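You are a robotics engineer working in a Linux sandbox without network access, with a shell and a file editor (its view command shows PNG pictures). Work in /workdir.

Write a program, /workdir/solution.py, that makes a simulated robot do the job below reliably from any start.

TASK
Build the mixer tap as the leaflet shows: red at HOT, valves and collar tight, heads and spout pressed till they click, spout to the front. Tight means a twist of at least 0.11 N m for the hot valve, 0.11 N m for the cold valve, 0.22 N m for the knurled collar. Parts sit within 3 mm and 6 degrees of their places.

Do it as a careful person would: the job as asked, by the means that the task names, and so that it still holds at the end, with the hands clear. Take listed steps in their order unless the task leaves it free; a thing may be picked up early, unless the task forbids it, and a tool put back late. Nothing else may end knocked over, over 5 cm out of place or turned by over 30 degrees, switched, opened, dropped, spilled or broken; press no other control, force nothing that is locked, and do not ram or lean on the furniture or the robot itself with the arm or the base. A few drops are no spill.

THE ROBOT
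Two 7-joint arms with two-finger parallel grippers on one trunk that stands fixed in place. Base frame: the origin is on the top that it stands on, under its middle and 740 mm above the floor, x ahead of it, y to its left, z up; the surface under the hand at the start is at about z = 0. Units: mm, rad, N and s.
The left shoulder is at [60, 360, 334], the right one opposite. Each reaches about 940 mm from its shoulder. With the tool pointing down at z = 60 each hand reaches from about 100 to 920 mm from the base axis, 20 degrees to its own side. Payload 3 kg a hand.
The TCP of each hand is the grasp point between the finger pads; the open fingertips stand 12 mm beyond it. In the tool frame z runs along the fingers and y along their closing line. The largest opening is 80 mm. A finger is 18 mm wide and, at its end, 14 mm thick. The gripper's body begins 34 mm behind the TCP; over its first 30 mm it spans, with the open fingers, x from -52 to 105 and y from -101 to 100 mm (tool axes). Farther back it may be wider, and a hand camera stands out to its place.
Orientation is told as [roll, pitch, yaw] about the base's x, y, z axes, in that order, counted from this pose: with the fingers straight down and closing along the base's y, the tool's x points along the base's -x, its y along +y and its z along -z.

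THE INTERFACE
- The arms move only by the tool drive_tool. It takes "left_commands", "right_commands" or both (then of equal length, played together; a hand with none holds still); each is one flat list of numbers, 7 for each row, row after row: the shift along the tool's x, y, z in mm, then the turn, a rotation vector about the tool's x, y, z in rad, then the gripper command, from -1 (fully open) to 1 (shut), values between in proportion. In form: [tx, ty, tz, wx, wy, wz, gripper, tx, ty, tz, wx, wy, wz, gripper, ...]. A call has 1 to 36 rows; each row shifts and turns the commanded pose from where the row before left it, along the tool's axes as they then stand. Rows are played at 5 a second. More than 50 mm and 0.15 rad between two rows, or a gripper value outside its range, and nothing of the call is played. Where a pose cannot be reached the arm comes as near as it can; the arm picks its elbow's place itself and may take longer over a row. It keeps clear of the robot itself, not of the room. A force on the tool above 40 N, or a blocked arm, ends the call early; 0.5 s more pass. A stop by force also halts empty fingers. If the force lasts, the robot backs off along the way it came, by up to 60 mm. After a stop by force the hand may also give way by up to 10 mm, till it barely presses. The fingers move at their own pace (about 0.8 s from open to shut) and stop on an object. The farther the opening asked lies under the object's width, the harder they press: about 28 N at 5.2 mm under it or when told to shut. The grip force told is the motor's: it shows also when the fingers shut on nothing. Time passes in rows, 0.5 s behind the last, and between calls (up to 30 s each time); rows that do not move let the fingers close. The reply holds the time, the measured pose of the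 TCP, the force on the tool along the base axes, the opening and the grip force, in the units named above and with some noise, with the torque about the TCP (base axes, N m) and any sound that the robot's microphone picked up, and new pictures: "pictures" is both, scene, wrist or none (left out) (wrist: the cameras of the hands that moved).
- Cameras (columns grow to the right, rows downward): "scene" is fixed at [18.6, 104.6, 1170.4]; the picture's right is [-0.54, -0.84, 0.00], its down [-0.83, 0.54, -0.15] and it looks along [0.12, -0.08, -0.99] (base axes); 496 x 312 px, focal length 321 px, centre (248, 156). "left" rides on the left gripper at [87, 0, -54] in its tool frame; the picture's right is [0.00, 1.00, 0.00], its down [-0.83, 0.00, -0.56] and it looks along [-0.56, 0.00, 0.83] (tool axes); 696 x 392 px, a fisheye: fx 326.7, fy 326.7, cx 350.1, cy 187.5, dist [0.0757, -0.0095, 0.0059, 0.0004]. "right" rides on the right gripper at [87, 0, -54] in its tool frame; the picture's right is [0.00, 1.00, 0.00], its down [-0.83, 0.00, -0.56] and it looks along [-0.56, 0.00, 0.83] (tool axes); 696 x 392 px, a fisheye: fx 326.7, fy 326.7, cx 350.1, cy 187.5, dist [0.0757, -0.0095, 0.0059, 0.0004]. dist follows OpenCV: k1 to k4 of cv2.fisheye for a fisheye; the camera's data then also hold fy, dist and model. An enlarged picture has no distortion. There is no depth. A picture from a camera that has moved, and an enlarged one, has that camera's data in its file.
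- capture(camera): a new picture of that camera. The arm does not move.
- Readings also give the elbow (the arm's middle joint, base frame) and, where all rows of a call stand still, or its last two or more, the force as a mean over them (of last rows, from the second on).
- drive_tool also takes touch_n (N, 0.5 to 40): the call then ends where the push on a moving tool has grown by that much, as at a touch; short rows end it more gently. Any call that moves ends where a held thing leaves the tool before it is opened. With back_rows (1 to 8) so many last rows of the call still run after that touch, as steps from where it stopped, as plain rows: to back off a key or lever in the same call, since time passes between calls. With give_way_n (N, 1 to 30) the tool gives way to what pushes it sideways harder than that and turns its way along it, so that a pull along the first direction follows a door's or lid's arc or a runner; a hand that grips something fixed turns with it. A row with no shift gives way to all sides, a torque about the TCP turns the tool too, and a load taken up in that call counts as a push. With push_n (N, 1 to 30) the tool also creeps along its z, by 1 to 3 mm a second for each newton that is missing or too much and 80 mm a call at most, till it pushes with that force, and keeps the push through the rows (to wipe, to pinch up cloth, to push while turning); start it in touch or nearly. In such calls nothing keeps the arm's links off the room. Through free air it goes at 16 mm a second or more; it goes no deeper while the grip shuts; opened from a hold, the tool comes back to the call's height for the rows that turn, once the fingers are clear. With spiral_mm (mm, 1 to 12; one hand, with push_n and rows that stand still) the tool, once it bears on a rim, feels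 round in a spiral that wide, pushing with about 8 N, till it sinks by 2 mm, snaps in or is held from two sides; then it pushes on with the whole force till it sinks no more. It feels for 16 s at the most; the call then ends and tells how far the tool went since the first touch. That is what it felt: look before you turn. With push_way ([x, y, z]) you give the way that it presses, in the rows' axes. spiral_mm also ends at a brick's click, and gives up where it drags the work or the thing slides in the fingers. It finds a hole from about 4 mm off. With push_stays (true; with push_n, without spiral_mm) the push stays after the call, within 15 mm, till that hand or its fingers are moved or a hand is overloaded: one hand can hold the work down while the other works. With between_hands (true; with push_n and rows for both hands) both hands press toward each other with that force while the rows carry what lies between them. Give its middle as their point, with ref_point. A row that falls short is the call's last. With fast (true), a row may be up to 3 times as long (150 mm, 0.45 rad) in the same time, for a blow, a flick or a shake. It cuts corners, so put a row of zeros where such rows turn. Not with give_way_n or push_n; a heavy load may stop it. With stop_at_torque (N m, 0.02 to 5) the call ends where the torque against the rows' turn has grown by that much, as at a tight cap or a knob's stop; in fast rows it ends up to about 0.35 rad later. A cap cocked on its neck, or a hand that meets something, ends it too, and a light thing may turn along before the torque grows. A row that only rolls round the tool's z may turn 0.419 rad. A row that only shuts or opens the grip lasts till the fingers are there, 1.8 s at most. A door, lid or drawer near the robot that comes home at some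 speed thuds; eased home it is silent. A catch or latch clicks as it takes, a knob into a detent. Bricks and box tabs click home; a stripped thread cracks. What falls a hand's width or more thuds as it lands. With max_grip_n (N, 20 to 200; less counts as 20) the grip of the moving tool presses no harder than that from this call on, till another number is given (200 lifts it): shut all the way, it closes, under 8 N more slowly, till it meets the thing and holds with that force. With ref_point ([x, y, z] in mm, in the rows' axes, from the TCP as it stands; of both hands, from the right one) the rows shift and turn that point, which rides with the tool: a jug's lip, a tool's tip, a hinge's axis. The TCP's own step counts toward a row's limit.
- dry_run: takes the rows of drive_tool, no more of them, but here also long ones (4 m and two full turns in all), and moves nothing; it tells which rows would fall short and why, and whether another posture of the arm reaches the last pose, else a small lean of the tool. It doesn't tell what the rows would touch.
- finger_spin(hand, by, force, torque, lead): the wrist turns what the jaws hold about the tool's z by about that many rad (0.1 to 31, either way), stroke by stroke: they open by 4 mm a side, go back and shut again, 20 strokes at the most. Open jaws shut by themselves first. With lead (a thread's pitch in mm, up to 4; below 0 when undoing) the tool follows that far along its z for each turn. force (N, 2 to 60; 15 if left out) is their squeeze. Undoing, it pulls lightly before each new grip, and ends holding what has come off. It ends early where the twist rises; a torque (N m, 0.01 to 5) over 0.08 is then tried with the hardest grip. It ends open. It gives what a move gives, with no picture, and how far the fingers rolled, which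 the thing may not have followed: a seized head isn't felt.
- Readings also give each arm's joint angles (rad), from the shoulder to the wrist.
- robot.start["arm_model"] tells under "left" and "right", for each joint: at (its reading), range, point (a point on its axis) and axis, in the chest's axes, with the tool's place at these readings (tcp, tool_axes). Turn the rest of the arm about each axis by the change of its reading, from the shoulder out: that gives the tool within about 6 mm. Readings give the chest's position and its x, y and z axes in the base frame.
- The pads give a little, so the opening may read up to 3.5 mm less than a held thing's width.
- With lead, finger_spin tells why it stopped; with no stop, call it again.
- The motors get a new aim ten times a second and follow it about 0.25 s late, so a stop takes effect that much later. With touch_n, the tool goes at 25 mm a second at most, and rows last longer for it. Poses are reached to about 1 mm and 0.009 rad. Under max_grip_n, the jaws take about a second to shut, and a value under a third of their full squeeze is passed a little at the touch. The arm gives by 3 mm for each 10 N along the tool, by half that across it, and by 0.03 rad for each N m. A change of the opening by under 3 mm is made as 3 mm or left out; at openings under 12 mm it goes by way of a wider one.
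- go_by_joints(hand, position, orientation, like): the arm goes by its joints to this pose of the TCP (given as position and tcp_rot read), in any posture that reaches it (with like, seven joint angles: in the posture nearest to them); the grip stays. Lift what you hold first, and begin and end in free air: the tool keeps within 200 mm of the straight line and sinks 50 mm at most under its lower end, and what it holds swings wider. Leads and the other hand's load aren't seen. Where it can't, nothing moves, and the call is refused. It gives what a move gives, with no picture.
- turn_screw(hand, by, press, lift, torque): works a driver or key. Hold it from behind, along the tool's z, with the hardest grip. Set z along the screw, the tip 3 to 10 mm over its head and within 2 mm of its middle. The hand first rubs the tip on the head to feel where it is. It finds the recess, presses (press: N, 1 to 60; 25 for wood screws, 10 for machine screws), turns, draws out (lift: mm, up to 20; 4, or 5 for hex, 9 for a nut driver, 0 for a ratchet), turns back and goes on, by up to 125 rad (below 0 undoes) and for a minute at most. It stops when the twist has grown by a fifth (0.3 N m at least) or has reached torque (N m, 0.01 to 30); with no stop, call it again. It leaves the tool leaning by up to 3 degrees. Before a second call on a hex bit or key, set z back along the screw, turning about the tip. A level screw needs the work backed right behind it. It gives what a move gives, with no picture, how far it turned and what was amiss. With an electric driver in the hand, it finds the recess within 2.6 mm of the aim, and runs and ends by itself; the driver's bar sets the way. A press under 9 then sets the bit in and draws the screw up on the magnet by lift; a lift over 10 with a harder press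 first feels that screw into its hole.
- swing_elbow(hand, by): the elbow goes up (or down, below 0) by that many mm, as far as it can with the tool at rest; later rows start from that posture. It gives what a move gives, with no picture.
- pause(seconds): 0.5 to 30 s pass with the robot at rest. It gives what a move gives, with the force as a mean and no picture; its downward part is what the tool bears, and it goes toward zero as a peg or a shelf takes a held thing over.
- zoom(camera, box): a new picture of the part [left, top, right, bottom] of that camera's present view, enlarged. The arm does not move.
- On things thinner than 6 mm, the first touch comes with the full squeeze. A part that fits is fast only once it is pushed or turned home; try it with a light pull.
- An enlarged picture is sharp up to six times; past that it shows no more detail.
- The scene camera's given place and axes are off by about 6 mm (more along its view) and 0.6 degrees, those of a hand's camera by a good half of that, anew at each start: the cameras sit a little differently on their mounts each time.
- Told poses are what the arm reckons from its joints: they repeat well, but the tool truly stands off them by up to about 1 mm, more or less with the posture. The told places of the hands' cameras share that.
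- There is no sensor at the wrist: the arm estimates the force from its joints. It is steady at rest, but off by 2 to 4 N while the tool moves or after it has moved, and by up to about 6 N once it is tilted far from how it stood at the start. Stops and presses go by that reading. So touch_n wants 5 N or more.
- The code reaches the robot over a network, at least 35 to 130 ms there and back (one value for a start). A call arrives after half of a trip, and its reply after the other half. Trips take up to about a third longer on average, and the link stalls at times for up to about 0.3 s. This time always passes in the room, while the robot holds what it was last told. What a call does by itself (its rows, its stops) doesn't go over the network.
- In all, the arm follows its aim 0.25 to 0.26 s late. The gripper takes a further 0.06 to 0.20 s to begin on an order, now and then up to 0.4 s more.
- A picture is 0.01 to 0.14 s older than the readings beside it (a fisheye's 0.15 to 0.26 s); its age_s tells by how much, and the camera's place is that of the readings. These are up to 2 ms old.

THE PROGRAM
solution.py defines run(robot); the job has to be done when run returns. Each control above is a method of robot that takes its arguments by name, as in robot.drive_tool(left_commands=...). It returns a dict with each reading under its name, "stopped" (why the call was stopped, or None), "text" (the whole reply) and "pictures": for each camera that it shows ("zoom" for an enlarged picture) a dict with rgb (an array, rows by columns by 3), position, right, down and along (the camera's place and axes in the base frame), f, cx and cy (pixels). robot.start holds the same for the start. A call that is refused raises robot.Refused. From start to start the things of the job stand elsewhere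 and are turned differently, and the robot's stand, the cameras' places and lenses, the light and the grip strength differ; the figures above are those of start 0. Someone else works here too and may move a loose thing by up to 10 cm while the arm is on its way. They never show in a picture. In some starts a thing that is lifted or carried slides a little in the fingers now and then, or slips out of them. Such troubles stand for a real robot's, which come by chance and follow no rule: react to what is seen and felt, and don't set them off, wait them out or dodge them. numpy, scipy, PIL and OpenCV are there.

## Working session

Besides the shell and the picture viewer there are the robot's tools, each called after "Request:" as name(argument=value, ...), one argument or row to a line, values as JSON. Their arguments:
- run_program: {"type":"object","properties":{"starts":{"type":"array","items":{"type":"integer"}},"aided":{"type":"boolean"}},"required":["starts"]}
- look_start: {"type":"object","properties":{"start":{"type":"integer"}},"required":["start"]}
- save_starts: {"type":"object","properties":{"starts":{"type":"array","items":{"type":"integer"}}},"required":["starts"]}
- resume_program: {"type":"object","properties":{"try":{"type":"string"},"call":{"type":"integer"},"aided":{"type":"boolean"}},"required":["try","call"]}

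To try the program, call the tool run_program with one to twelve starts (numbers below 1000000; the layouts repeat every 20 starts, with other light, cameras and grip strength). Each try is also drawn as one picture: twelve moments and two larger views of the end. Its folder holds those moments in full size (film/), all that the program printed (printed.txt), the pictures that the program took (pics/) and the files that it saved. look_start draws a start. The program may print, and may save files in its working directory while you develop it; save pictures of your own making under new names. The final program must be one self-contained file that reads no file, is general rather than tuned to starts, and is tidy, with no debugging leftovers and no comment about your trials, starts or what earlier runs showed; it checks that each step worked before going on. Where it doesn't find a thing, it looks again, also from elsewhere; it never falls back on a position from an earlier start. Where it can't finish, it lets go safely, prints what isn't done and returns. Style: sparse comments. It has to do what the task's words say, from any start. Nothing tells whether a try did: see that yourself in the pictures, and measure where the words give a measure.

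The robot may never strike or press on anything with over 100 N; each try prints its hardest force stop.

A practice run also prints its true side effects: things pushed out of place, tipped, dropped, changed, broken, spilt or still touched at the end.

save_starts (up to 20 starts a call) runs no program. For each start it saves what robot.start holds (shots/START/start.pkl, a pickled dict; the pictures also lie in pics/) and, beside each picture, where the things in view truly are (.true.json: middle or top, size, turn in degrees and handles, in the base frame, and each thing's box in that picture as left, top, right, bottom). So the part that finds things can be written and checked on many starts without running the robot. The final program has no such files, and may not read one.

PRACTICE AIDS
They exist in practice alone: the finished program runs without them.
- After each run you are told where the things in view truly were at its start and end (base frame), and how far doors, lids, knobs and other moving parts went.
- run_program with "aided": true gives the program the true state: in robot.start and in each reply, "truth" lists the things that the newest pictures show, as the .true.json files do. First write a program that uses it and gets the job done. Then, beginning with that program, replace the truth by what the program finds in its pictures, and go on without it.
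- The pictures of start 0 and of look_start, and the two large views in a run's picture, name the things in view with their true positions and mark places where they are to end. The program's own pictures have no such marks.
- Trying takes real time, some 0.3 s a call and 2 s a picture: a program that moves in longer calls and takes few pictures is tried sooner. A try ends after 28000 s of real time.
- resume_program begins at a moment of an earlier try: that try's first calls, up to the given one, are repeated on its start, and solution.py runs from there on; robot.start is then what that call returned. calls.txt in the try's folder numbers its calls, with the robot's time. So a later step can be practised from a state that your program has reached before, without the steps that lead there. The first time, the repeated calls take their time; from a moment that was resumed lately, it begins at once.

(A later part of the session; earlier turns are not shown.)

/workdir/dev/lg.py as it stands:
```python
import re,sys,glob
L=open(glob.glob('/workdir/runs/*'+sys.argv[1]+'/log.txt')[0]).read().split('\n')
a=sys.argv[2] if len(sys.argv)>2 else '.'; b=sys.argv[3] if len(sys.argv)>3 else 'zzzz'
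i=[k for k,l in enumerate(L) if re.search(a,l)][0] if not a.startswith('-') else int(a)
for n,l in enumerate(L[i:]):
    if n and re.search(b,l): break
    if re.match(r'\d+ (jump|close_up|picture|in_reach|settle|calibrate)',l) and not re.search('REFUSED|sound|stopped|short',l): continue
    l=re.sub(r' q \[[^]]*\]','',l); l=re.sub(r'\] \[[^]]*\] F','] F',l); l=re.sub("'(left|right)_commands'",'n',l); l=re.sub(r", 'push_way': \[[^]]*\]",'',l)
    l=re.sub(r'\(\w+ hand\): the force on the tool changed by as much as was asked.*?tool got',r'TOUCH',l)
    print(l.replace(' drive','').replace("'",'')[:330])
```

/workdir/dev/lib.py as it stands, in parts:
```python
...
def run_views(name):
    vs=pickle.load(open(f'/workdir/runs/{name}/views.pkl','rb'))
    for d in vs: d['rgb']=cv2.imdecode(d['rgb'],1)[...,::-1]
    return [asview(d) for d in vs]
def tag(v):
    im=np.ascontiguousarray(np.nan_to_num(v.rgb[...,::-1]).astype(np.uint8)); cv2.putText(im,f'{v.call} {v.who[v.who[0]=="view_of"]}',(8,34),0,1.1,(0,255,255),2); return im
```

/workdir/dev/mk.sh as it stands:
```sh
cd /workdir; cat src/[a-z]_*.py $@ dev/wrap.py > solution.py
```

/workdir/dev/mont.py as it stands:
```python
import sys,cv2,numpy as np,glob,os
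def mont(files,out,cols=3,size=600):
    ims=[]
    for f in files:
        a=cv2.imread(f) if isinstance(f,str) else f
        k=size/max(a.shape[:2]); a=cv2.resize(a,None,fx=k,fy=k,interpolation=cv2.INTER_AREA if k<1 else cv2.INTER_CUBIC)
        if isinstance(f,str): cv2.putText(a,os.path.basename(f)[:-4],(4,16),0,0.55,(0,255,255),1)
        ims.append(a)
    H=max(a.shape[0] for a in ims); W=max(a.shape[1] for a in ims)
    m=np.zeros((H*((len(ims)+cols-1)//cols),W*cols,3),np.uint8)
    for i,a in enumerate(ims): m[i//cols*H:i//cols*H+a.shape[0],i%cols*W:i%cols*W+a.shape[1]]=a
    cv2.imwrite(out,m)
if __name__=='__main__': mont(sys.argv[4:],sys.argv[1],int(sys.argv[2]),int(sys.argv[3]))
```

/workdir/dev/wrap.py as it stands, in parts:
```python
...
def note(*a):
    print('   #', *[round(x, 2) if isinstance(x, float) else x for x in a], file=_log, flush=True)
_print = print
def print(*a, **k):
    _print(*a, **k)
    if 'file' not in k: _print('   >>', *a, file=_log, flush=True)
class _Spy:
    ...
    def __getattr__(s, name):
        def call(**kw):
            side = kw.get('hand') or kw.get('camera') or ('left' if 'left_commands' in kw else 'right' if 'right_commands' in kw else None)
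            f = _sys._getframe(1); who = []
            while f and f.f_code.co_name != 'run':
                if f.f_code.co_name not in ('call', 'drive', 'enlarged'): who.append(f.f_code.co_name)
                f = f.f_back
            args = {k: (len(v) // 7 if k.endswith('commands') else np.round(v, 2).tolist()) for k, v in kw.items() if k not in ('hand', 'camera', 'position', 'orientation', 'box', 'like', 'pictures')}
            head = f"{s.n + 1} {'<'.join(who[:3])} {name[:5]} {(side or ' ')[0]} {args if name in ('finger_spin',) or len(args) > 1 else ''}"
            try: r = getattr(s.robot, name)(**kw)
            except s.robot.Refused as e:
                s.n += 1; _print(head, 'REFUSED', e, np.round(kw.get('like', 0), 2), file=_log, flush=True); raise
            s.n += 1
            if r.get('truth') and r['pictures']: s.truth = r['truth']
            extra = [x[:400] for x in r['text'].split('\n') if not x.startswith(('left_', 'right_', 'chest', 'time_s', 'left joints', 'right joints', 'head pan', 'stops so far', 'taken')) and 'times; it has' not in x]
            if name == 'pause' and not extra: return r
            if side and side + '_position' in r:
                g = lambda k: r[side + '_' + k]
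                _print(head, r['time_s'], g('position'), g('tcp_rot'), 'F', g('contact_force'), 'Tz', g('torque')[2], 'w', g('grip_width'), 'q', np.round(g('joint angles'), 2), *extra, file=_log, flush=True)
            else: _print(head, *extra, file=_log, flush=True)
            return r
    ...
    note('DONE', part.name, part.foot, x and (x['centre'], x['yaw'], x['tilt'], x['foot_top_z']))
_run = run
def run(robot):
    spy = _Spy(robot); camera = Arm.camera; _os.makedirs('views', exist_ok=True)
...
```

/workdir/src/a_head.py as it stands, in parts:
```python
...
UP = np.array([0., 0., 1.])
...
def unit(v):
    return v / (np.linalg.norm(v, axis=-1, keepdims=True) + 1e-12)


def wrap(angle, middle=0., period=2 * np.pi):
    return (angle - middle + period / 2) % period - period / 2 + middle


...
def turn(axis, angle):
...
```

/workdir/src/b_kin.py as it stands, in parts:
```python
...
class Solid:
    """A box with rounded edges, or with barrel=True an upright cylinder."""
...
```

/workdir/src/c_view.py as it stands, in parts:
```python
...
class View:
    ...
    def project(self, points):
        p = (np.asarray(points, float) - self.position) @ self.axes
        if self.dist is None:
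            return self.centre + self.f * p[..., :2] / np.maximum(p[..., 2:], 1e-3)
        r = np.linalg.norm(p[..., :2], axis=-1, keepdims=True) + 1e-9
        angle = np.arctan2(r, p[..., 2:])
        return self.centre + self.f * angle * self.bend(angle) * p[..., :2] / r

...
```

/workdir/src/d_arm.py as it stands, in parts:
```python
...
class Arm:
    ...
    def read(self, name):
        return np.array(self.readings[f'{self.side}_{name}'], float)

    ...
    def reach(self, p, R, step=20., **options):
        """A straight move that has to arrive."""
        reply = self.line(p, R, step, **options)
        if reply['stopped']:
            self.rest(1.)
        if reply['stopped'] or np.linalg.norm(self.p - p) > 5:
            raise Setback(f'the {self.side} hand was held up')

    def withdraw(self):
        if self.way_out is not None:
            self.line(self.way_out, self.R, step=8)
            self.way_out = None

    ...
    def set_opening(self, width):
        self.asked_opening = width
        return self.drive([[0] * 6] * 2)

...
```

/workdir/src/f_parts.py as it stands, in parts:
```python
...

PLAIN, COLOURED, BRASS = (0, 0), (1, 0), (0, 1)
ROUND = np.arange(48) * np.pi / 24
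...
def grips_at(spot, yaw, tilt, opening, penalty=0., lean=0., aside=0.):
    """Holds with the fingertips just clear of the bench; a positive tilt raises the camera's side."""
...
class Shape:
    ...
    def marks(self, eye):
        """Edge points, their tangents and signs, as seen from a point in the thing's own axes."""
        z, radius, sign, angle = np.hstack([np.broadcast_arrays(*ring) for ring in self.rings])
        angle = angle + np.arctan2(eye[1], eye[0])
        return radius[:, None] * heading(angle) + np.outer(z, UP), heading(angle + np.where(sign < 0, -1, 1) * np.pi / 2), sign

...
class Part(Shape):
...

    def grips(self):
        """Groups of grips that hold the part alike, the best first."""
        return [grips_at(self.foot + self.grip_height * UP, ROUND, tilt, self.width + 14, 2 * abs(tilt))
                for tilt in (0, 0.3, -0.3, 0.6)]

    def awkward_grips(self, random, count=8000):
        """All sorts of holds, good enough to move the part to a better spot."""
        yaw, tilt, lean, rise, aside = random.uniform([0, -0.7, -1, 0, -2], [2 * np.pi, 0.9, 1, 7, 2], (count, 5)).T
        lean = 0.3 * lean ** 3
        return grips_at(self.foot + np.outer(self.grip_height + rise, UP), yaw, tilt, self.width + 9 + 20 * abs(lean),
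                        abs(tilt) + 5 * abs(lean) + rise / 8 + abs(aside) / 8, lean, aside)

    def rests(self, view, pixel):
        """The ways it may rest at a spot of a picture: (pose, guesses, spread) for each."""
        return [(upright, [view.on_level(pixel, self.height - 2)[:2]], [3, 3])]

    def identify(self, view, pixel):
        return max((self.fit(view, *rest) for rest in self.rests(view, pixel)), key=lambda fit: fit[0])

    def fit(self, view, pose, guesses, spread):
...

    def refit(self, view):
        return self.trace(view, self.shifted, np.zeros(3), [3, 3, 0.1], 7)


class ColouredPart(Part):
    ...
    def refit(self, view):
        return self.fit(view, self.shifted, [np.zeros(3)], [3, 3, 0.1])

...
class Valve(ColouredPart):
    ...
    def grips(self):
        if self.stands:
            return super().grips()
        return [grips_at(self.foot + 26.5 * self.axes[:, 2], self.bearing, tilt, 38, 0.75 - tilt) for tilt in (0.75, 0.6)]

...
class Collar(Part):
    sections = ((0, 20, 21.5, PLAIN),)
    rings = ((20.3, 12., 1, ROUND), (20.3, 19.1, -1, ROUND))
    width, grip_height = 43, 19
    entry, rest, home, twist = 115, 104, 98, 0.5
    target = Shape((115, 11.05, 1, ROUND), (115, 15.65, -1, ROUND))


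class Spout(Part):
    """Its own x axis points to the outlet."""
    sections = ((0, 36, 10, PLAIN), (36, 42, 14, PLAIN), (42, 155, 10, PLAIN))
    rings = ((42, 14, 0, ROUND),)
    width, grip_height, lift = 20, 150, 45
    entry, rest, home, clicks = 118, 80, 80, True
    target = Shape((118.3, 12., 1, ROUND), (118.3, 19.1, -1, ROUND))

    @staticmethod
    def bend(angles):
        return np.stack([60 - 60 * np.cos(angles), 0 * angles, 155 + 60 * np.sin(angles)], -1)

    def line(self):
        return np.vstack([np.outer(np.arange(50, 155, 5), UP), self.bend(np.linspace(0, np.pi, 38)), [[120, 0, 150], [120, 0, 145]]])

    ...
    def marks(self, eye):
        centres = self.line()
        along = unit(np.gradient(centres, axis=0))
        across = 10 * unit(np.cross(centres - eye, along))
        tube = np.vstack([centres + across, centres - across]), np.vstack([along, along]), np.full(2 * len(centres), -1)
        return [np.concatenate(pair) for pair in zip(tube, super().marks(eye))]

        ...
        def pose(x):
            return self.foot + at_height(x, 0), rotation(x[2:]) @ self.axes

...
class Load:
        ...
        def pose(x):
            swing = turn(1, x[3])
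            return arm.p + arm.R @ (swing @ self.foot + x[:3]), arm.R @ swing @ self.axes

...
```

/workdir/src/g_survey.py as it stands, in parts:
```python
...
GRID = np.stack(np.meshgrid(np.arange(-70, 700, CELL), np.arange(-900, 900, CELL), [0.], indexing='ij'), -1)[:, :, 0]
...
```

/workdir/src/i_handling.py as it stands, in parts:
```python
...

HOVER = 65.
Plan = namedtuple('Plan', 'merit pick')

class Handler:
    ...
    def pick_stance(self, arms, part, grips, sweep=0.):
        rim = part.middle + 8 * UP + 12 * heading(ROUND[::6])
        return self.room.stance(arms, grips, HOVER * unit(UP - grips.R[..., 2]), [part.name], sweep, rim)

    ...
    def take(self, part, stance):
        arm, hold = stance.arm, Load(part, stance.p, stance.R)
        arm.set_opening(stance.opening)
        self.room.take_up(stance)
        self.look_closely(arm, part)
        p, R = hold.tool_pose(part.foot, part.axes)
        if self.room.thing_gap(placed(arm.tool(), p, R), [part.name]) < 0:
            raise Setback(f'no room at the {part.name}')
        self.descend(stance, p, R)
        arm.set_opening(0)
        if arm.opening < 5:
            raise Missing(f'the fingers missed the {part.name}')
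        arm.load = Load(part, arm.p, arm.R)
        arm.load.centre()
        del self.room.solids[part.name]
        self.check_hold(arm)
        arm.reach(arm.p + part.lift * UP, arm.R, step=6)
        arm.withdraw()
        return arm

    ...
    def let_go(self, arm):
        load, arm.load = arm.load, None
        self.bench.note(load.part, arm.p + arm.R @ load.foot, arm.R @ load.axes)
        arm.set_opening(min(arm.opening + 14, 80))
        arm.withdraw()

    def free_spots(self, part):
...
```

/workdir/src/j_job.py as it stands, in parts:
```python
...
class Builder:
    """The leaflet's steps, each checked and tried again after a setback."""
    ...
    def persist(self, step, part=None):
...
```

```bash
cd /workdir; grep "#" runs/020_start17/log.txt | cut -c5-170; python dev/lg.py 020_start17 "= hot valve" "= cold valve" | grep -A12 -B3 -m1 "stop_at"; grep stop_at runs/020_start17/log.txt | sed -E 's/.* Tz ([^ ]*) w ([^ ]*) q [^]]*\]/\1,\2/' | cut -c1-100 | tr '\n' ' '
```

```text
 ===== hot valve -1.37
 look hot valve 0.87 [264.06 367.99   4.  ] [-0.38  1.28  0.  ] [ 1.   -0.01  0.  ] [0. 0. 1.]
 hold 0.55454546 [-4.36 -0.04  1.18] -4.79 TRUE off [ 1.3 -0.  -0.3] tilt 0 vs 0
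 hold 0.6181818 [ 1.02 -0.03 -1.39] -1.87 TRUE off [ 0.5 -0.3 -0. ] tilt 0 vs 0
 aim 0.5833333 [224.97 139.98   0.  ] [ 0.97 -0.02  0.  ]
 foot [224.37 140.62  89.9 ]
 foot [224.37 140.62  89.9 ]
 foot [224.37 140.62  89.9 ]
 felt hot valve 89.9
 strokes 18
 felt hot valve 84.4
 DONE hot valve [224.97 139.98  84.4 ] ([225.0, 140.0, 113.0], -135.0, 0, [84.0, 142.0])
 ===== cold valve -1.16
 look cold valve 0.61 [263.95 313.09   4.  ] [-0.36  1.37  0.  ] [1.   0.01 0.  ] [0. 0. 1.]
 hold 0.48181817 [ 0.74 -0.03 -1.04] -3.03 TRUE off [1.5 0.3 0. ] tilt 0 vs 0
 hold 0.6727273 [ 1.94 -0.03 -0.79] 0.59 TRUE off [1.4 0.2 0.4] tilt 1 vs 0
 aim 0.7291667 [224.93 -40.21   0.  ] [-0.04 -0.19  0.  ]
 foot [224.59 -39.35 100.1 ]
 foot [224.19 -39.33  90.1 ]
 foot [224.19 -39.33  90.1 ]
 felt cold valve 89.5
 strokes 17
 felt cold valve 83.9
 DONE cold valve [224.93 -40.21  83.9 ] ([225.0, -40.0, 113.0], -99.0, 0, [84.0, 142.0])
 ===== hot shroud -0.24
 look hot shroud 0.86764705 [320.52 127.56   0.  ] [1.17 1.5  0.  ] [1. 0. 0.] [0. 0. 1.]
 hold 0.9705882 [ 0.26 -0.09 -0.06] 0.06 TRUE off [-0.5 -0.5 -0.5] tilt 0 vs 0
 hold 0.9264706 [ 0.25 -0.07 -0.  ] 0.05 TRUE off [-0.2  0.  -0.4] tilt 0 vs 0
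 foot [224.51 139.6   81.8 ]
 foot [224.51 139.6   81.8 ]
 foot [224.51 139.6   81.8 ]
 DONE hot shroud [224.51 139.6   81.8 ] ([224.0, 140.0, 104.0], 160.0, 0, [82.0, 125.0])
 ===== cold shroud -0.25
 look cold shroud 0.9411765 [321.13  -4.48   0.  ] [1.5  1.58 0.  ] [1.   0.01 0.  ] [0. 0. 1.]
 hold 0.9852941 [-0.35  0.07  0.21] -0.23 TRUE off [-0.1 -0.1 -0.5] tilt 0 vs 0
 hold 0.9558824 [-0.26  0.08  0.18] -0.24 TRUE off [-1.   0.1 -0. ] tilt 0 vs 0
 foot [225.41 -40.42  81.6 ]
 foot [225.41 -40.42  81.6 ]
 foot [225.41 -40.42  81.6 ]
 DONE cold shroud [225.41 -40.42  81.6 ] ([225.0, -40.0, 104.0], 173.0, 0, [82.0, 125.0])
 ===== hot head -1.26
 look hot head 0.96 [ 266.59 -293.96    0.  ] [-0.01  1.08  0.  ] [1.   0.01 0.  ] [0. 0. 1.]
 hold 0.7875 [0.3  0.02 0.32] 1.83 TRUE off [ 0.9  0.6 -0.3] tilt 0 vs 0
 hold 0.775 [0.34 0.02 0.08] 1.43 TRUE off [ 0.4  0.3 -0.6] tilt 0 vs 0
 foot [225.11 140.83 136.  ]
 foot [225.11 140.83 136.  ]
 foot [225.24 140.93 126.4 ]
 DONE hot head [225.24 140.93 126.4 ] ([225.0, 140.0, 143.0], -87.0, 1, [126.0, 159.0])
 ===== cold head -0.57
 look cold head 0.93 [  91.33 -166.59    0.  ] [1.34 2.91 0.  ] [1.   0.06 0.  ] [0. 0. 1.]
 hold 0.7 [-0.42  0.07  0.04] -0.06 TRUE off [0. 1. 0.] tilt 0 vs 0
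 hold 0.6875 [-0.46  0.09 -0.04] -0.22 TRUE off [ 0.2 -0.  -0.9] tilt 0 vs 0
 foot [224.73 -40.   139.3 ]
 foot [224.47 -39.65 132.  ]
 foot [224.89 -40.14 123.4 ]
 DONE cold head [224.89 -40.14 123.4 ] ([225.0, -40.0, 143.0], 5.0, 1, [126.0, 160.0])
 ===== bush -0.86
 look bush 0.7758621 [  7.7  195.08   0.  ] [1.04 1.09 0.  ] [ 1. -0.  0.] [0. 0. 1.]
 hold 0.82758623 [ 1.18 -0.08 -0.64] -0.27 TRUE off [ 1.2 -0.1 -0.5] tilt 0 vs 0
 hold 0.8103448 [ 1.17 -0.07 -0.57] -0.1 TRUE off [ 1.3 -0.  -0.5] tilt 0 vs 0
 aim 0.60294116 [224.72  49.94   0.  ] [-0.23  0.06  0.  ]
 foot [224.79  49.98 110.8 ]
 foot [225.59  50.13  95.3 ]
 foot [225.59  50.13  95.3 ]
 felt bush 90.3
 DONE bush [224.72  49.94  90.3 ] ([225.0, 50.0, 103.0], 34.0, 0, [90.0, 115.0])
 ===== collar -1.2
 look collar 0.5520833 [ 162.93 -174.41    0.  ] [0.06 0.45 0.  ] [0.99 0.17 0.  ] [0. 0. 1.]
 hold 0.59375 [-1.28  0.08  0.81] 0.26 TRUE off [-0.2 -0.  -0.1] tilt 0 vs 0
 hold 0.043312967 [2.49 4.28 3.16] -2.18 TRUE off [-0.5  0.5 -0.6] tilt 0 vs 0
 aim 0.47916666 [224.86  50.68   0.  ] [0.14 0.74 0.  ]
 foot [225.03  50.71 105.3 ]
 foot [225.03  50.71 105.3 ]
 foot [225.03  50.71 105.3 ]
 felt collar 105.4
 strokes 18
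 felt collar 99.1
 DONE collar [224.72  49.94  99.1 ] ([225.0, 50.0, 109.0], -73.0, 0, [99.0, 119.0])
 ===== spout -0.27
 look spout 0.34117648 [ 338.46 -199.52    3.  ] [10.46  0.48  0.  ] [-1.   -0.   -0.07] [-0.07 -0.    1.  ]
 SETBACK the spout is not where it was
 SETBACK the spout was not found
 SETBACK the spout was not found
 cpu 110.3
131 line<descend<tighten r {n: 14, touch_n: 10} 139.5 [225.8, 140.7, 123.3] F [0.5, -1.0, 0.9] Tz 0.1 w 34.0
134 line<reach<tighten r  142.8 [225.3, 139.8, 123.7] F [-0.2, -0.1, 0.7] Tz -0.13 w 34.0
135 set_opening<tighten<fit r  144.0 [225.0, 139.8, 123.5] F [-1.8, 0.4, 0.7] Tz -0.09 w 22.8
136 tighten<fit<persist r {n: 10, stop_at_torque: 0.4} 146.6 [224.9, 139.9, 123.3] F [-1.8, 1.6, 1.9] Tz 0.01 w 20.9
137 set_opening<tighten<fit r  147.8 [225.6, 139.4, 123.4] F [0.6, 0.2, 2.0] Tz 0.07 w 33.8
138 line<reach<tighten r  150.2 [224.5, 140.7, 123.5] F [-0.1, 0.4, 0.2] Tz -0.11 w 33.8
139 set_opening<tighten<fit r  151.6 [225.0, 140.6, 123.4] F [2.2, -0.7, 1.5] Tz -0.08 w 20.7
140 tighten<fit<persist r {n: 10, stop_at_torque: 0.4} 154.3 [225.4, 140.1, 123.2] F [1.5, -2.9, 2.4] Tz -0.04 w 20.7
141 set_opening<tighten<fit r  155.5 [224.8, 140.8, 123.3] F [-0.4, -2.0, 0.9] Tz -0.06 w 33.8
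142 line<reach<tighten r  157.9 [224.7, 139.9, 123.8] F [0.1, -0.6, 0.8] Tz -0.1 w 33.8
143 set_opening<tighten<fit r  159.3 [224.7, 139.9, 123.6] F [0.5, -0.6, 0.6] Tz -0.07 w 20.7
144 tighten<fit<persist r {n: 10, stop_at_torque: 0.4} 161.9 [224.6, 140.1, 123.3] F [0.1, 0.5, 0.4] Tz 0.0 w 20.7
145 set_opening<tighten<fit r  163.2 [224.6, 140.1, 123.3] F [0.7, 0.2, 0.6] Tz 0.01 w 33.8
146 line<reach<tighten r  165.6 [225.4, 139.2, 123.7] F [0.0, -1.6, 0.9] Tz -0.09 w 33.8
147 set_opening<tighten<fit r  167.0 [224.9, 140.2, 124.0] F [0.0, -1.0, 1.1] Tz -0.09 w 20.7
148 tighten<fit<persist r {n: 10, stop_at_torque: 0.4} 169.6 [224.9, 140.1, 123.7] F [0.3, 0.0, 0.4] Tz -0.11 w 20.7
0.01,20.9 -0.04,20.7 0.0,20.7 -0.11,20.7 0.03,20.7 -0.03,20.7 -0.18,20.7 -0.03,20.7 -0.01,20.7 -0.21,20.7 0.0,20.7 -0.12,20.7 0.03,20.7 0.11,20.7 -0.05,20.7 -0.1,20.7 -0.02,20.7 0.05,20.7 -0.06,20.7 stopped in row 4 (right hand): the torque grew by the amount asked; the commanded pose is 0.11,20.7 0.07,20.7 0.1,20.7 0.0,20.7 -0.09,20.7 -0.04,20.7 -0.05,20.7 0.12,20.7 0.0,20.7 -0.02,20.7 0.07,20.7 0.02,20.7 0.07,20.7 0.05,20.7 0.0,20.7 -0.02,20.7 0.02,20.7 0.12,21.1 stopped in row 10 (left hand): the torque grew by the amount asked; the commanded pose is  0.04,41.0 -0.07,42.2 -0.04,42.3 0.0,41.0 -0.11,42.2 -0.28,42.5 -0.19,41.0 -0.11,42.3 -0.23,42.3 0.0,40.6 -0.13,42.3 0.02,42.3 -0.03,40.6 -0.12,42.2 -0.14,42.3 -0.04,40.6 0.02,42.3 -0.06,42.2 -0.46,40.6 stopped in row 3 (right hand): the torque grew by the amount asked; the commanded pose is 
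```

```bash
cd /workdir/dev; cat >> lib.py <<'E'
def marked(v,part,foot,axes,k=1,col=(0,255,0),im=None):
    im=cv2.resize(np.nan_to_num(v.rgb[...,::-1]).astype(np.uint8),None,fx=k,fy=k) if im is None else im
    P=part.marks((v.position-foot)@axes)[0]
    for u in (v.project(foot+P@axes.T)+.5)*k-.5: cv2.circle(im,tuple(np.int32(u*16)),16,col,-1,cv2.LINE_AA,4)
    return im
E
python - <<'E'
from lib import *
vs=run_views('020_start17'); v=[v for v in vs if 'look_closely' in v.who][-1]; print(v.call,v.side,v.position,v.tool_p)
sp=Spout('s',0)
cv2.imwrite('../tmp/a.png',marked(v,sp,np.array([328,-200,3.]),turn(2,np.pi)@turn(1,.035),2))
E
```

```text
674 right [ 325.33 -195.42  310.54] [ 335.3 -178.   213. ]
```

View /workdir/tmp/a.png

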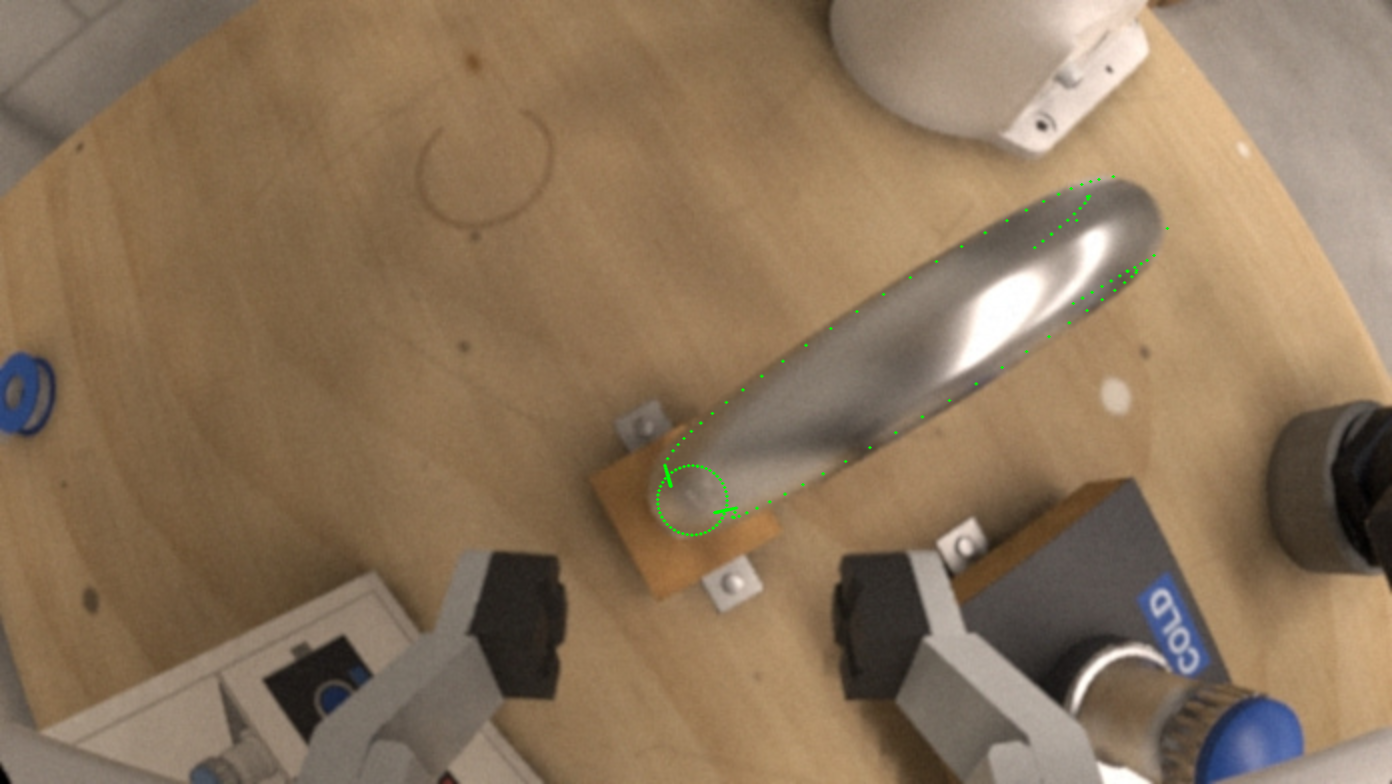

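```bash
cd /workdir; python - <<'E'
s=open('src/f_parts.py').read()
a=s.index("    def grips(self):\n        back ="); b=s.index("    def refit(self, view):\n        def pose(x):\n            return self.foot + at_height")
s=s[:a]+'''    def grips(self):
        holds = [grips_at(self.grip_height * UP, np.pi + swing, 0.7, 44, penalty)
                 for swing, penalty in ((1.05, 0), (-1.05, 0), (0.6, 0.4), (-0.6, 0.4), (0, 0.9))]
        return [hold._replace(p=self.foot + hold.p @ self.axes.T, R=self.axes @ hold.R) for hold in holds]

    def approach(self, R):
        return R[..., 2] * [-170, -170, -60]

    def marks(self, eye):
        centres = self.line()
        along = unit(np.gradient(centres, axis=0))
        across = 10 * unit(np.cross(centres - eye, along))
        tube = np.vstack([centres + across, centres - across]), np.vstack([along, along]), np.full(2 * len(centres), -1)
        marks = [np.concatenate(pair) for pair in zip(tube, super().marks(eye))]
        sight, offsets = unit(eye - marks[0])[:, None], centres - marks[0][:, None]
        beside = offsets - sight * np.maximum((offsets * sight).sum(-1, keepdims=True), 0)
        return [m[np.linalg.norm(beside, axis=-1).min(1) > 9.6] for m in marks]

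'''+s[b:]
s=s.replace('''    def awkward_grips(self, random, count=8000):
        """All''','''    def approach(self, R):
        """Where the open hand comes from."""
        return HOVER * unit(UP - R[..., 2])

    def awkward_grips(self, random, count=8000):
        """All''')
s=s.replace("PLAIN, COLOURED, BRASS =","HOVER = 65.\nPLAIN, COLOURED, BRASS =")
s=s.replace("115, 104, 98, 0.5","115, 105.3, 99.1, 0.5").replace("118, 80, 80, True","119, 84, 84, True").replace("118.3","119.3")
open('src/f_parts.py','w').write(s)
s=open('src/i_handling.py').read()
s=s.replace("HOVER = 65.\n","").replace("HOVER * unit(UP - grips.R[..., 2])","part.approach(grips.R)")
s=s.replace("""        arm.reach(arm.p + part.lift * UP, arm.R, step=6)
        arm.withdraw()
""","""        arm.reach(arm.p + part.lift * UP, arm.R, step=6)
        arm.withdraw()
""")
s=s.replace("""        arm.set_opening(min(arm.opening + 14, 80))
        arm.withdraw()
""","""        arm.set_opening(min(arm.opening + 16, 80))
        if isinstance(load.part, Spout):
            arm.way_out = arm.p + load.part.approach(arm.R) / 2
        arm.withdraw()
""")
open('src/i_handling.py','w').write(s)
E
grep -n -E "===== spout" -B2 -A2 runs/020_start17/log.txt | cut -c1-150; grep -n -E "^(665|666|667|668|669) " runs/020_start17/calls.txt
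cat > dev/res.py <<'E'

def _resumed_build(self):
    import pickle
    st = pickle.loads(STATE)
    parts = {p.name: p for p in self.undone}
    for n, (f, a) in st['parts'].items(): parts[n].foot, parts[n].axes = f, a
    for arm in self.arms: arm.mount, arm.mount_axes = st['mounts'][arm.side]
    self.room.solids = {k: [Solid(*s) for s in v] for k, v in st['solids'].items()}
    b = self.bench; b.centre, b.axes, b.measured = st['bench']; b.bare = np.kron(st['bare'], np.ones((20, 20), bool))[:GRID.shape[0], :GRID.shape[1]]
    b.loose = [parts[n] for n in st['loose']]; self.undone = [parts[n] for n in st['undone']]
    for part in list(self.undone): self.persist(self.fit, part)
Builder.build = _resumed_build
E
cat > dev/mkres.sh <<'E'
# mkres.sh RUN CALL : build a solution that resumes from state_CALL.pkl
cd /workdir; python -c "print('STATE =',open('runs/$1/state_$2.pkl','rb').read())" > tmp/state.py; sh dev/mk.sh tmp/state.py dev/res.py $3
E
python - <<'E'
s=open('/workdir/dev/wrap.py').read()
s=s.replace("_run = run\n","""_fit = Builder.fit
def _saving_fit(self, part):
    b = self.bench
    if not any(a.load for a in self.arms):
        _pk.dump(dict(parts={p.name: (p.foot, p.axes) for p in sum(self.stages, [])}, mounts={a.side: (a.mount, a.mount_axes) for a in self.arms}, bench=(b.centre, b.axes, b.measured), bare=b.bare[::20, ::20],
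                  solids={k: [(s.centre, s.half, s.axes, s.radius, s.barrel) for s in v] for k, v in self.room.solids.items()}, loose=[p.name for p in b.loose], undone=[part.name] + [p.name for p in self.undone if p is not part]), open(f'state_{self.robot.n}.pkl', 'wb'))
    return _fit(self, part)
Builder.fit = _saving_fit
_run = run
""",1)
s=s.replace("not in ('call', 'drive', 'enlarged')","not in ('call', 'drive', 'enlarged', '_saving_fit', 'persist', 'fit', 'build')")
s=s.replace("round(x, 2) if isinstance(x, float)","round(float(x), 2) if isinstance(x, (float, np.floating))")
open('/workdir/dev/wrap.py','w').write(s)
E
sh dev/mk.sh
```

```text
676-   # DONE collar [224.72  49.94  99.1 ] ([225.0, 50.0, 109.0], -73.0, 0, [99.0, 119.0])
677-668 set_opening<back_off<persist drive r  1128.0 [224.2, 49.6, 184.4] [0.0, 0.0, 2.101] F [-1.4, -0.6, 1.9] Tz -0.14 w 13.9 q [ 0.67 -0.07  0.53  
678:   # ===== spout -0.27
679-669 set_opening<take<fetch drive r  1129.5 [224.2, 49.7, 184.4] [0.0, 0.0, 2.101] F [-1.5, -0.6, 2.1] Tz -0.15 w 44.0 q [ 0.67 -0.07  0.53  2.58  
680-670 jump<travel<take_up go_by r  1131.8 [271.9, -15.9, 209.4] [0.201, 0.271, 1.752] F [-1.6, -0.4, -1.6] Tz -0.1 w 44.0 q [ 1.1  -0.06 -0.07  2.44
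665:665 1126.7 s pause
666:666 1126.8 s zoom
667:667 1128.0 s drive_tool
668:668 1129.5 s drive_tool
669:669 1131.8 s go_by_joints
```

Request:
run_program(
  starts=[17,4,2],
  aided=true,
)

```text
start 17: the program ran to its end; ended at 1825 s after 1555 calls; force stops 0; side effects: none; picture: runs/021_start17/film.png
truly, at the start (base frame, mm): valve shroud middle [321.0, -5.0, 22.0], turned -171.0 degrees; valve shroud middle [320.0, 128.0, 22.0], turned 175.0 degrees; spout bush middle [8.0, 195.0, 13.0], turned 42.0 degrees; hot valve middle [265.0, 368.0, 33.0], turned -90.0 degrees; hot tap head middle [267.0, -295.0, 16.0], turned -71.0 degrees; cold valve middle [265.0, 313.0, 33.0], turned -90.0 degrees; cold tap head middle [92.0, -167.0, 16.0], turned -67.0 degrees; knurled collar middle [163.0, -175.0, 10.0], turned -90.0 degrees; swan neck spout middle [267.0, -200.0, 115.0], turned -90.0 degrees; leaflet middle [534.0, -19.0, 133.0], turned -79.0 degrees; thread tape reel middle [690.0, -460.0, 8.0], turned -90.0 degrees
truly, at the end (base frame, mm): valve shroud middle [225.0, -39.0, 104.0], turned 173.0 degrees; valve shroud middle [225.0, 140.0, 104.0], turned 160.0 degrees; spout bush middle [225.0, 49.0, 103.0], turned 28.0 degrees; hot tap head middle [225.0, 140.0, 143.0], turned -87.0 degrees; cold tap head middle [225.0, -40.0, 143.0], turned -115.0 degrees; knurled collar middle [225.0, 50.0, 109.0], turned -56.0 degrees; swan neck spout middle [267.0, -200.0, 115.0], turned -90.0 degrees
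Stopped: the spout was not found. Not fitted: spout.

start 4: the program ran to its end; ended at 527 s after 328 calls; force stops 0; side effects: none; picture: runs/021_start4/film.png
truly, at the start (base frame, mm): valve shroud middle [95.0, 95.0, 22.0], turned 105.0 degrees; valve shroud middle [366.0, 206.0, 22.0], turned -32.0 degrees; spout bush middle [92.0, 179.0, 13.0], turned -63.0 degrees; hot valve middle [333.0, 481.0, 11.0], turned 149.0 degrees; hot tap head middle [296.0, -206.0, 16.0], turned -81.0 degrees; cold valve middle [315.0, 363.0, 33.0], turned -90.0 degrees; cold tap head middle [121.0, -114.0, 16.0], turned 153.0 degrees; knurled collar middle [137.0, -42.0, 10.0], turned -76.0 degrees; swan neck spout middle [317.0, -150.0, 115.0], turned -90.0 degrees; leaflet middle [608.0, 133.0, 133.0], turned -91.0 degrees
truly, at the end (base frame, mm): valve shroud middle [95.0, 95.0, 22.0], turned 105.0 degrees; valve shroud middle [366.0, 206.0, 22.0], turned -32.0 degrees; spout bush middle [92.0, 179.0, 13.0], turned -63.0 degrees; hot valve middle [275.0, 190.0, 116.0], turned 59.0 degrees; hot tap head middle [296.0, -206.0, 16.0], turned -81.0 degrees; cold valve middle [275.0, 10.0, 113.0], turned -109.0 degrees; cold tap head middle [121.0, -114.0, 16.0], turned 153.0 degrees; knurled collar middle [137.0, -42.0, 10.0], turned -76.0 degrees; swan neck spout middle [317.0, -150.0, 115.0], turned -90.0 degrees
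Stopped: the right hand was held up. Not fitted: hot valve, hot shroud, cold shroud, hot head, cold head, bush, collar, spout.

start 2: the program ran to its end; ended at 847 s after 601 calls; force stops 0; side effects: none; picture: runs/021_start2/film.png
truly, at the start (base frame, mm): valve shroud middle [112.0, 108.0, 22.0], turned 117.0 degrees; valve shroud middle [384.0, 203.0, 22.0], turned -145.0 degrees; spout bush middle [148.0, 224.0, 13.0], turned -162.0 degrees; hot valve middle [442.0, 341.0, 11.0], turned 73.0 degrees; hot tap head middle [400.0, -371.0, 16.0], turned -119.0 degrees; cold valve middle [315.0, 263.0, 33.0], turned -90.0 degrees; cold tap head middle [289.0, -351.0, 16.0], turned -76.0 degrees; knurled collar middle [131.0, -226.0, 10.0], turned -77.0 degrees; swan neck spout middle [317.0, -250.0, 115.0], turned -90.0 degrees; leaflet middle [594.0, 8.0, 133.0], turned -71.0 degrees
truly, at the end (base frame, mm): valve shroud middle [275.0, -90.0, 104.0], turned 86.0 degrees; valve shroud middle [275.0, 90.0, 104.0], turned 171.0 degrees; spout bush middle [276.0, 0.0, 103.0], turned -134.0 degrees; hot valve middle [275.0, 90.0, 113.0], turned -150.0 degrees; hot tap head middle [275.0, 90.0, 143.0], turned -133.0 degrees; cold valve middle [275.0, -90.0, 113.0], turned 133.0 degrees; cold tap head middle [275.0, -90.0, 143.0], turned 118.0 degrees; knurled collar middle [131.0, -226.0, 10.0], turned -77.0 degrees; swan neck spout middle [317.0, -250.0, 115.0], turned -90.0 degrees
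Stopped: no free way for the left arm. Not fitted: collar, spout.
```

```bash
cd /workdir; grep -A2 "look spout" runs/021_start17/log.txt | cut -c1-160; ls runs/021_start17/*.pkl | tr '\n' ' '; echo; echo ---4; python dev/lg.py 021_start4 "= hot valve" | grep -E "#|REFUSED|short|stopped" | cut -c1-300; grep -B3 -m1 SETBACK runs/021_start4/log.txt | cut -c1-250; echo ---2;  grep -E "#" runs/021_start2/log.txt | grep -v foot | sed -n '8,22p' | cut -c1-150; sed -n '/= collar/,$p' runs/021_start2/log.txt | sed -E 's/ F \[[^]]*\] Tz [^ ]*//' | cut -c1-200 | head -24
```

```text
   # look spout 0.05 [ 330.49 -201.87    3.  ] [ 2.49 -1.87  0.  ] [-1.   -0.05 -0.03] [-0.04  0.02  1.  ]
   # SETBACK the spout is not where it was
696 jump<travel<take_up go_by r  1145.3 [371.6, -142.9, 269.1] [0.105, 0.674, 0.564] F [-1.1, -1.0, -0.4] Tz -0.17 w 44.0 q [ 1.05  0.   -0.5   2.22  0.1   1.6 
runs/021_start17/state_1120.pkl runs/021_start17/state_224.pkl runs/021_start17/state_316.pkl runs/021_start17/state_374.pkl runs/021_start17/state_403.pkl runs/021_start17/state_434.pkl runs/021_start17/state_469.pkl runs/021_start17/state_506.pkl runs/021_start17/state_547.pkl runs/021_start17/state_690.pkl runs/021_start17/state_695.pkl runs/021_start17/state_91.pkl runs/021_start17/views.pkl 
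---4
   # ===== hot valve -0.27
   # look hot valve 0.84 [319.62 458.24  11.3 ] [0.71 1.05 0.  ] [ 0.  0. -1.] [0.51 0.86 0.  ]
   # hold 0.46 [ 6.71 -0.04 -5.27] 5.84 TRUE off [ 1.7 -0.   2. ] tilt 99 vs 90
   # hold 0.4 [ 1.28  0.18 -0.09] 2.3 TRUE off [2.2 0.6 2. ] tilt 9 vs 0
   # aim 0.69 [274.41 191.36   0.  ] [-0.52  1.07  0.  ]
219 line<insert l {n: 10, touch_n: 6} 333.1 [276.6, 187.1, 134.1] F [1.5, 2.3, 1.2] Tz 0.2 w 23.7 stopped in row 5 TOUCH
   # foot [273.94 191.85 102.14]
220 push_down<insert l {n: 10, push_n: 10, spiral_mm: 4} 337.5 [277.0, 186.7, 124.2] F [1.1, 1.9, 0.3] Tz 0.03 w 20.8 the left tool went since the first touch: [0.4, -0.2, -9.8] stopped in row 10 (left hand): it sank and bears again, or is held from two sides; the commanded pose is now the measured 
   # foot [274.31 191.28  92.22]
   # foot [274.31 191.28  92.22]
233 line<feel_height<tighten r {n: 17, touch_n: 7} 360.1 [274.6, 191.3, 160.3] F [-0.1, -0.5, -0.4] Tz -0.17 w 0.0 stopped in row 14 TOUCH
   # felt hot valve 90.3
   # SETBACK the right hand was held up
268 line<feel_height<tighten r {n: 17, touch_n: 7} 418.8 [274.3, 191.3, 159.2] F [1.1, -0.3, -1.1] Tz -0.08 w 0.0 stopped in row 15 TOUCH
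   # felt hot valve 89.2
   # SETBACK the right hand was held up
303 line<feel_height<tighten r {n: 17, touch_n: 7} 477.1 [274.7, 191.8, 158.6] F [-0.7, -1.1, -0.4] Tz -0.09 w 0.0 stopped in row 15 TOUCH
   # felt hot valve 88.6
   # SETBACK the right hand was held up
   # cpu 24.71
257 tighten drive r {'right_commands': 10, 'stop_at_torque': 0.4} 401.5 [275.8, 190.6, 123.1] [0.002, -0.002, -3.136] F [8.0, -9.5, -0.8] Tz -0.09 w 20.8 q [ 1.28  0.43 -0.08  2.07  0.06  0.65 -1.99]
258 set_opening<tighten drive r  403.1 [275.8, 190.5, 123.1] [0.002, -0.002, -3.135] F [0.2, -0.1, -0.9] Tz -0.09 w 33.9 q [ 1.28  0.43 -0.08  2.07  0.06  0.65 -1.99]
259 line<reach<tighten drive r  405.6 [270.1, 194.6, 123.7] [-0.005, 0.009, -2.092] F [1.8, -2.1, -0.8] Tz -0.12 w 34.2 q [ 1.11  0.43  0.1   2.07 -0.06  0.64 -2.94]
   # SETBACK the right hand was held up
---2
   # felt cold valve 84.1
   # DONE cold valve [275.09 -89.79  84.1 ] ([275.0, -90.0, 113.0], 133.0, 0, [84.0, 142.0])
   # ===== hot valve None
   # move_out hot valve -0.16
   # look hot valve 0.95 [413.96 349.18  11.3 ] [-0.44 -0.52  0.  ] [ 0. -0. -1.] [ 0.96 -0.29  0.  ]
   # hold 0.35 [ 4.98 -0.08 -2.67] 1.49 TRUE off [-0.2  0.7  0.3] tilt 90 vs 90
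   # look hot valve 0.91 [422.8  429.09  11.  ] [0.75 0.24 0.  ] [ 0. -0. -1.] [ 0.95 -0.3   0.  ]
   # hold 0.51 [ 2.9  -0.51 -1.91] 2.92 TRUE off [0.5 0.2 0.4] tilt 90 vs 90
   # hold 0.45 [ 3.01 -0.18 -1.99] 3.13 TRUE off [ 0.3 -0.   0.2] tilt 0 vs 0
   # aim 0.5 [274.72  90.78   0.  ] [-0.37  0.57  0.  ]
   # felt hot valve 89.8
   # strokes 18
   # felt hot valve 84.5
   # DONE hot valve [275.09  90.21  84.5 ] ([275.0, 90.0, 113.0], -150.0, 0, [84.0, 142.0])
   # ===== hot shroud -0.23
   # ===== collar -1.0
577 set_opening<take<fetch drive l  816.0 [275.0, 0.3, 184.3] [0.002, 0.0, -0.655] w 56.9 q [ 1.17 -0.13 -0.14  2.65 -0.03  0.61  0.4 ]
578 jump<travel<take_up go_by l  818.0 [484.3, 125.8, 467.8] [0.009, -0.072, -0.719] w 56.9 q [ 0.57 -0.29 -0.06  2.05 -0.01  1.31 -0.2 ]
579 jump<travel<take_up go_by l  819.8 [391.8, 360.2, 739.1] [0.101, -0.1, -0.801] w 56.9 q [ 0.01 -0.45 -0.    1.45 -0.    2.   -0.79]
580 jump<travel<take_up go_by r  821.9 [297.1, -591.7, 738.1] [-0.099, -0.096, 0.03] w 45.4 q [-0.79 -0.45  0.01  1.45  0.    2.   -0.8 ]
581 jump<travel<take_up go_by r  824.5 [67.3, -691.2, 738.6] [-0.101, -0.094, -0.742] w 45.4 q [-1.51 -0.45 -0.02  1.45 -0.02  2.   -0.79]
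582 jump<travel<take_up go_by l  830.5 [459.2, 215.7, 675.1] [0.197, -0.087, -1.434] w 56.9 q [ 0.31 -0.39  0.03  1.64 -0.    1.68 -1.09]
583 jump<travel<take_up go_by l  833.0 [195.1, -208.7, 343.1] [0.44, -0.07, -2.674] w 56.9 q [ 1.18 -0.08  0.16  2.28 -0.06  0.49 -1.27]
584 jump<travel<take_up go_by l  REFUSED it found no way there; nothing moved [ 1.51  0.51 -0.05  2.06  0.05  0.57 -0.68]
585 jump<travel<take_up go_by l  835.2 [127.4, -217.7, 121.4] [0.009, -0.056, -2.187] w 56.9 q [ 1.44  0.4   0.    2.14  0.05  0.56 -0.78]
586 jump<travel<take_up go_by l  REFUSED it found no way there; nothing moved [ 1.51  0.51 -0.05  2.06  0.05  0.57 -0.68]
587 jump<travel<take_up go_by l  REFUSED it found no way there; nothing moved [ 1.51  0.51 -0.05  2.06  0.05  0.57 -0.68]
588 jump<travel<take_up go_by l  REFUSED it found no way there; nothing moved [ 1.51  0.51 -0.05  2.06  0.05  0.57 -0.68]
   # SETBACK no free way for the left arm
   # ===== collar -1.0
589 set_opening<take<fetch drive l  837.4 [127.0, -218.1, 121.6] [0.011, -0.058, -2.19] w 56.9 q [ 1.44  0.4   0.01  2.14  0.05  0.55 -0.78]
590 jump<travel<take_up go_by l  REFUSED it found no way there; nothing moved [ 1.51  0.51 -0.05  2.06  0.05  0.57 -0.68]
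591 jump<travel<take_up go_by l  REFUSED it found no way there; nothing moved [ 1.51  0.51 -0.05  2.06  0.05  0.57 -0.68]
592 jump<travel<take_up go_by l  REFUSED it found no way there; nothing moved [ 1.51  0.51 -0.05  2.06  0.05  0.57 -0.68]
593 jump<travel<take_up go_by l  REFUSED it found no way there; nothing moved [ 1.51  0.51 -0.05  2.06  0.05  0.57 -0.68]
   # SETBACK no free way for the left arm
   # ===== collar -1.0
594 set_opening<take<fetch drive l  839.7 [127.0, -218.1, 121.6] [0.011, -0.058, -2.19] w 56.9 q [ 1.44  0.4   0.01  2.14  0.05  0.55 -0.78]
595 jump<travel<take_up go_by l  REFUSED it found no way there; nothing moved [ 1.51  0.51 -0.05  2.06  0.05  0.57 -0.68]
```

```bash
cd /workdir; grep -E "^2(3[6-9]|4[0-9]|5[0-9]) " runs/021_start4/log.txt | sed -E "s/\{.*\}//; s/ drive//; s/ Tz [^ ]*//; s/\] \[[^]]*, ([^],]*)\] F/] \1 F/" | cut -c1-160; cd dev; python - <<'E'
from lib import *
vs=run_views('021_start17'); v=[v for v in vs if 'look_closely' in v.who][-1]; print(v.call,v.side,v.position,v.tool_p)
sp=Spout('s',0)
a=marked(v,sp,np.array([328,-200,3.]),turn(2,np.pi)@turn(1,.035),2)
vs=run_views('021_start4'); sel=[v for v in vs if 195<v.call<225]; print([v.call for v in sel])
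print([[ (x['centre'],x['tilt'],x['foot_top_z']) for x in (v.truth['things'] if isinstance(v.truth,dict) else v.truth) if x['name']=='hot valve'] for v in sel])
cv2.imwrite('../tmp/a.png',np.vstack([a,np.hstack([cv2.resize(tag(v),(348,348)) for v in sel[:4]])]))
E
```

```text
236 line<reach<descend r  363.5 [274.8, 191.6, 188.9] -2.619 F [1.3, -0.3, -1.3] w 33.9 q [ 1.26  0.31 -0.06  2.05  0.03  0.79 -2.48]
237 in_reach<descend<tighten dry_r r  every row is in reach
238 line<descend<tighten r  366.8 [274.4, 191.9, 123.9] -2.62 F [-0.2, 1.4, -0.1] w 33.9 q [ 1.24  0.43 -0.04  2.07  0.02  0.64 -2.48]
239 settle<descend<tighten r  367.6 [274.5, 191.9, 124.1] -2.62 F [-0.3, 1.5, -0.1] w 33.9 q [ 1.24  0.43 -0.04  2.07  0.02  0.64 -2.48]
240 settle<descend<tighten r  368.5 [275.1, 191.4, 124.0] -2.618 F [0.2, 0.9, -1.1] w 33.9 q [ 1.23  0.43 -0.03  2.06  0.03  0.65 -2.48]
241 settle<descend<tighten r  369.3 [275.2, 191.5, 124.3] -2.618 F [0.2, 1.1, -0.8] w 33.9 q [ 1.23  0.43 -0.04  2.06  0.03  0.65 -2.48]
242 settle<descend<tighten r  370.1 [273.7, 191.2, 125.3] -2.618 F [0.5, 0.9, -1.7] w 33.9 q [ 1.23  0.42 -0.03  2.07  0.03  0.65 -2.48]
243 line<reach<tighten r  371.7 [275.3, 191.7, 123.9] -2.09 F [-1.1, -0.1, -1.6] w 33.9 q [ 1.15  0.43  0.05  2.06 -0.03  0.65 -2.97]
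244 set_opening<tighten r  372.9 [275.1, 190.9, 124.0] -2.091 F [0.3, -2.2, -0.8] w 20.8 q [ 1.15  0.43  0.04  2.07 -0.03  0.65 -2.97]
245 tighten r  375.5 [275.3, 190.4, 123.6] -3.136 F [2.5, -2.6, -0.6] w 20.8 q [ 1.33  0.43 -0.13  2.07  0.09  0.65 -2.  ]
246 set_opening<tighten r  377.6 [275.3, 190.4, 123.6] -3.136 F [-0.8, 0.7, -1.2] w 33.9 q [ 1.33  0.43 -0.13  2.07  0.09  0.65 -2.  ]
247 line<reach<tighten r  380.0 [273.9, 191.7, 123.5] -2.096 F [-0.2, -0.8, 0.0] w 33.9 q [ 1.14  0.43  0.06  2.06 -0.05  0.65 -2.95]
248 set_opening<tighten r  381.4 [275.1, 191.3, 123.6] -2.099 F [2.7, -1.6, -0.5] w 20.8 q [ 1.14  0.43  0.06  2.06 -0.05  0.65 -2.95]
249 tighten r  384.0 [275.8, 190.4, 123.5] -3.142 F [3.4, -5.8, -0.4] w 20.8 q [ 1.32  0.43 -0.12  2.06  0.08  0.65 -2.  ]
250 set_opening<tighten r  385.7 [275.8, 190.3, 123.4] -3.14 F [0.0, -0.2, -1.6] w 33.9 q [ 1.31  0.43 -0.12  2.07  0.08  0.65 -2.  ]
251 line<reach<tighten r  388.1 [272.1, 193.2, 123.5] -2.095 F [-0.9, 0.4, -1.1] w 33.9 q [ 1.13  0.43  0.08  2.06 -0.05  0.64 -2.95]
252 set_opening<tighten r  389.3 [275.5, 191.7, 123.5] -2.1 F [4.5, -4.2, -1.2] w 20.8 q [ 1.12  0.43  0.08  2.06 -0.05  0.65 -2.95]
253 tighten r  393.5 [276.3, 190.5, 123.2] 3.135 F [8.3, -7.3, -1.5] w 20.8 q [ 1.29  0.43 -0.1   2.07  0.07  0.65 -1.98]
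254 set_opening<tighten r  395.1 [276.2, 190.5, 123.1] 3.135 F [0.3, 0.6, -1.4] w 33.9 q [ 1.29  0.43 -0.1   2.07  0.07  0.65 -1.98]
255 line<reach<tighten r  397.5 [270.7, 193.7, 123.8] -2.093 F [0.7, 0.1, -1.0] w 33.9 q [ 1.11  0.43  0.1   2.06 -0.06  0.65 -2.94]
256 set_opening<tighten r  398.9 [275.4, 191.1, 123.7] -2.094 F [8.1, -7.3, -0.4] w 20.8 q [ 1.1   0.43  0.1   2.06 -0.07  0.65 -2.95]
257 tighten r  401.5 [275.8, 190.6, 123.1] -3.136 F [8.0, -9.5, -0.8] w 20.8 q [ 1.28  0.43 -0.08  2.07  0.06  0.65 -1.99]
258 set_opening<tighten r  403.1 [275.8, 190.5, 123.1] -3.135 F [0.2, -0.1, -0.9] w 33.9 q [ 1.28  0.43 -0.08  2.07  0.06  0.65 -1.99]
259 line<reach<tighten r  405.6 [270.1, 194.6, 123.7] -2.092 F [1.8, -2.1, -0.8] w 34.2 q [ 1.11  0.43  0.1   2.07 -0.06  0.64 -2.94]
695 right [ 353.99 -131.01  293.99] [ 372.  -104.9  199.6]
[199, 207, 213, 215]
[[([333.0, 481.0, 11.0], 99, [-4.0, 26.0])], [([333.0, 481.0, 11.0], 99, [-4.0, 26.0])], [([275.0, 190.0, 176.0], 9, [146.0, 207.0])], [([275.0, 190.0, 176.0], 9, [146.0, 207.0])]]
```

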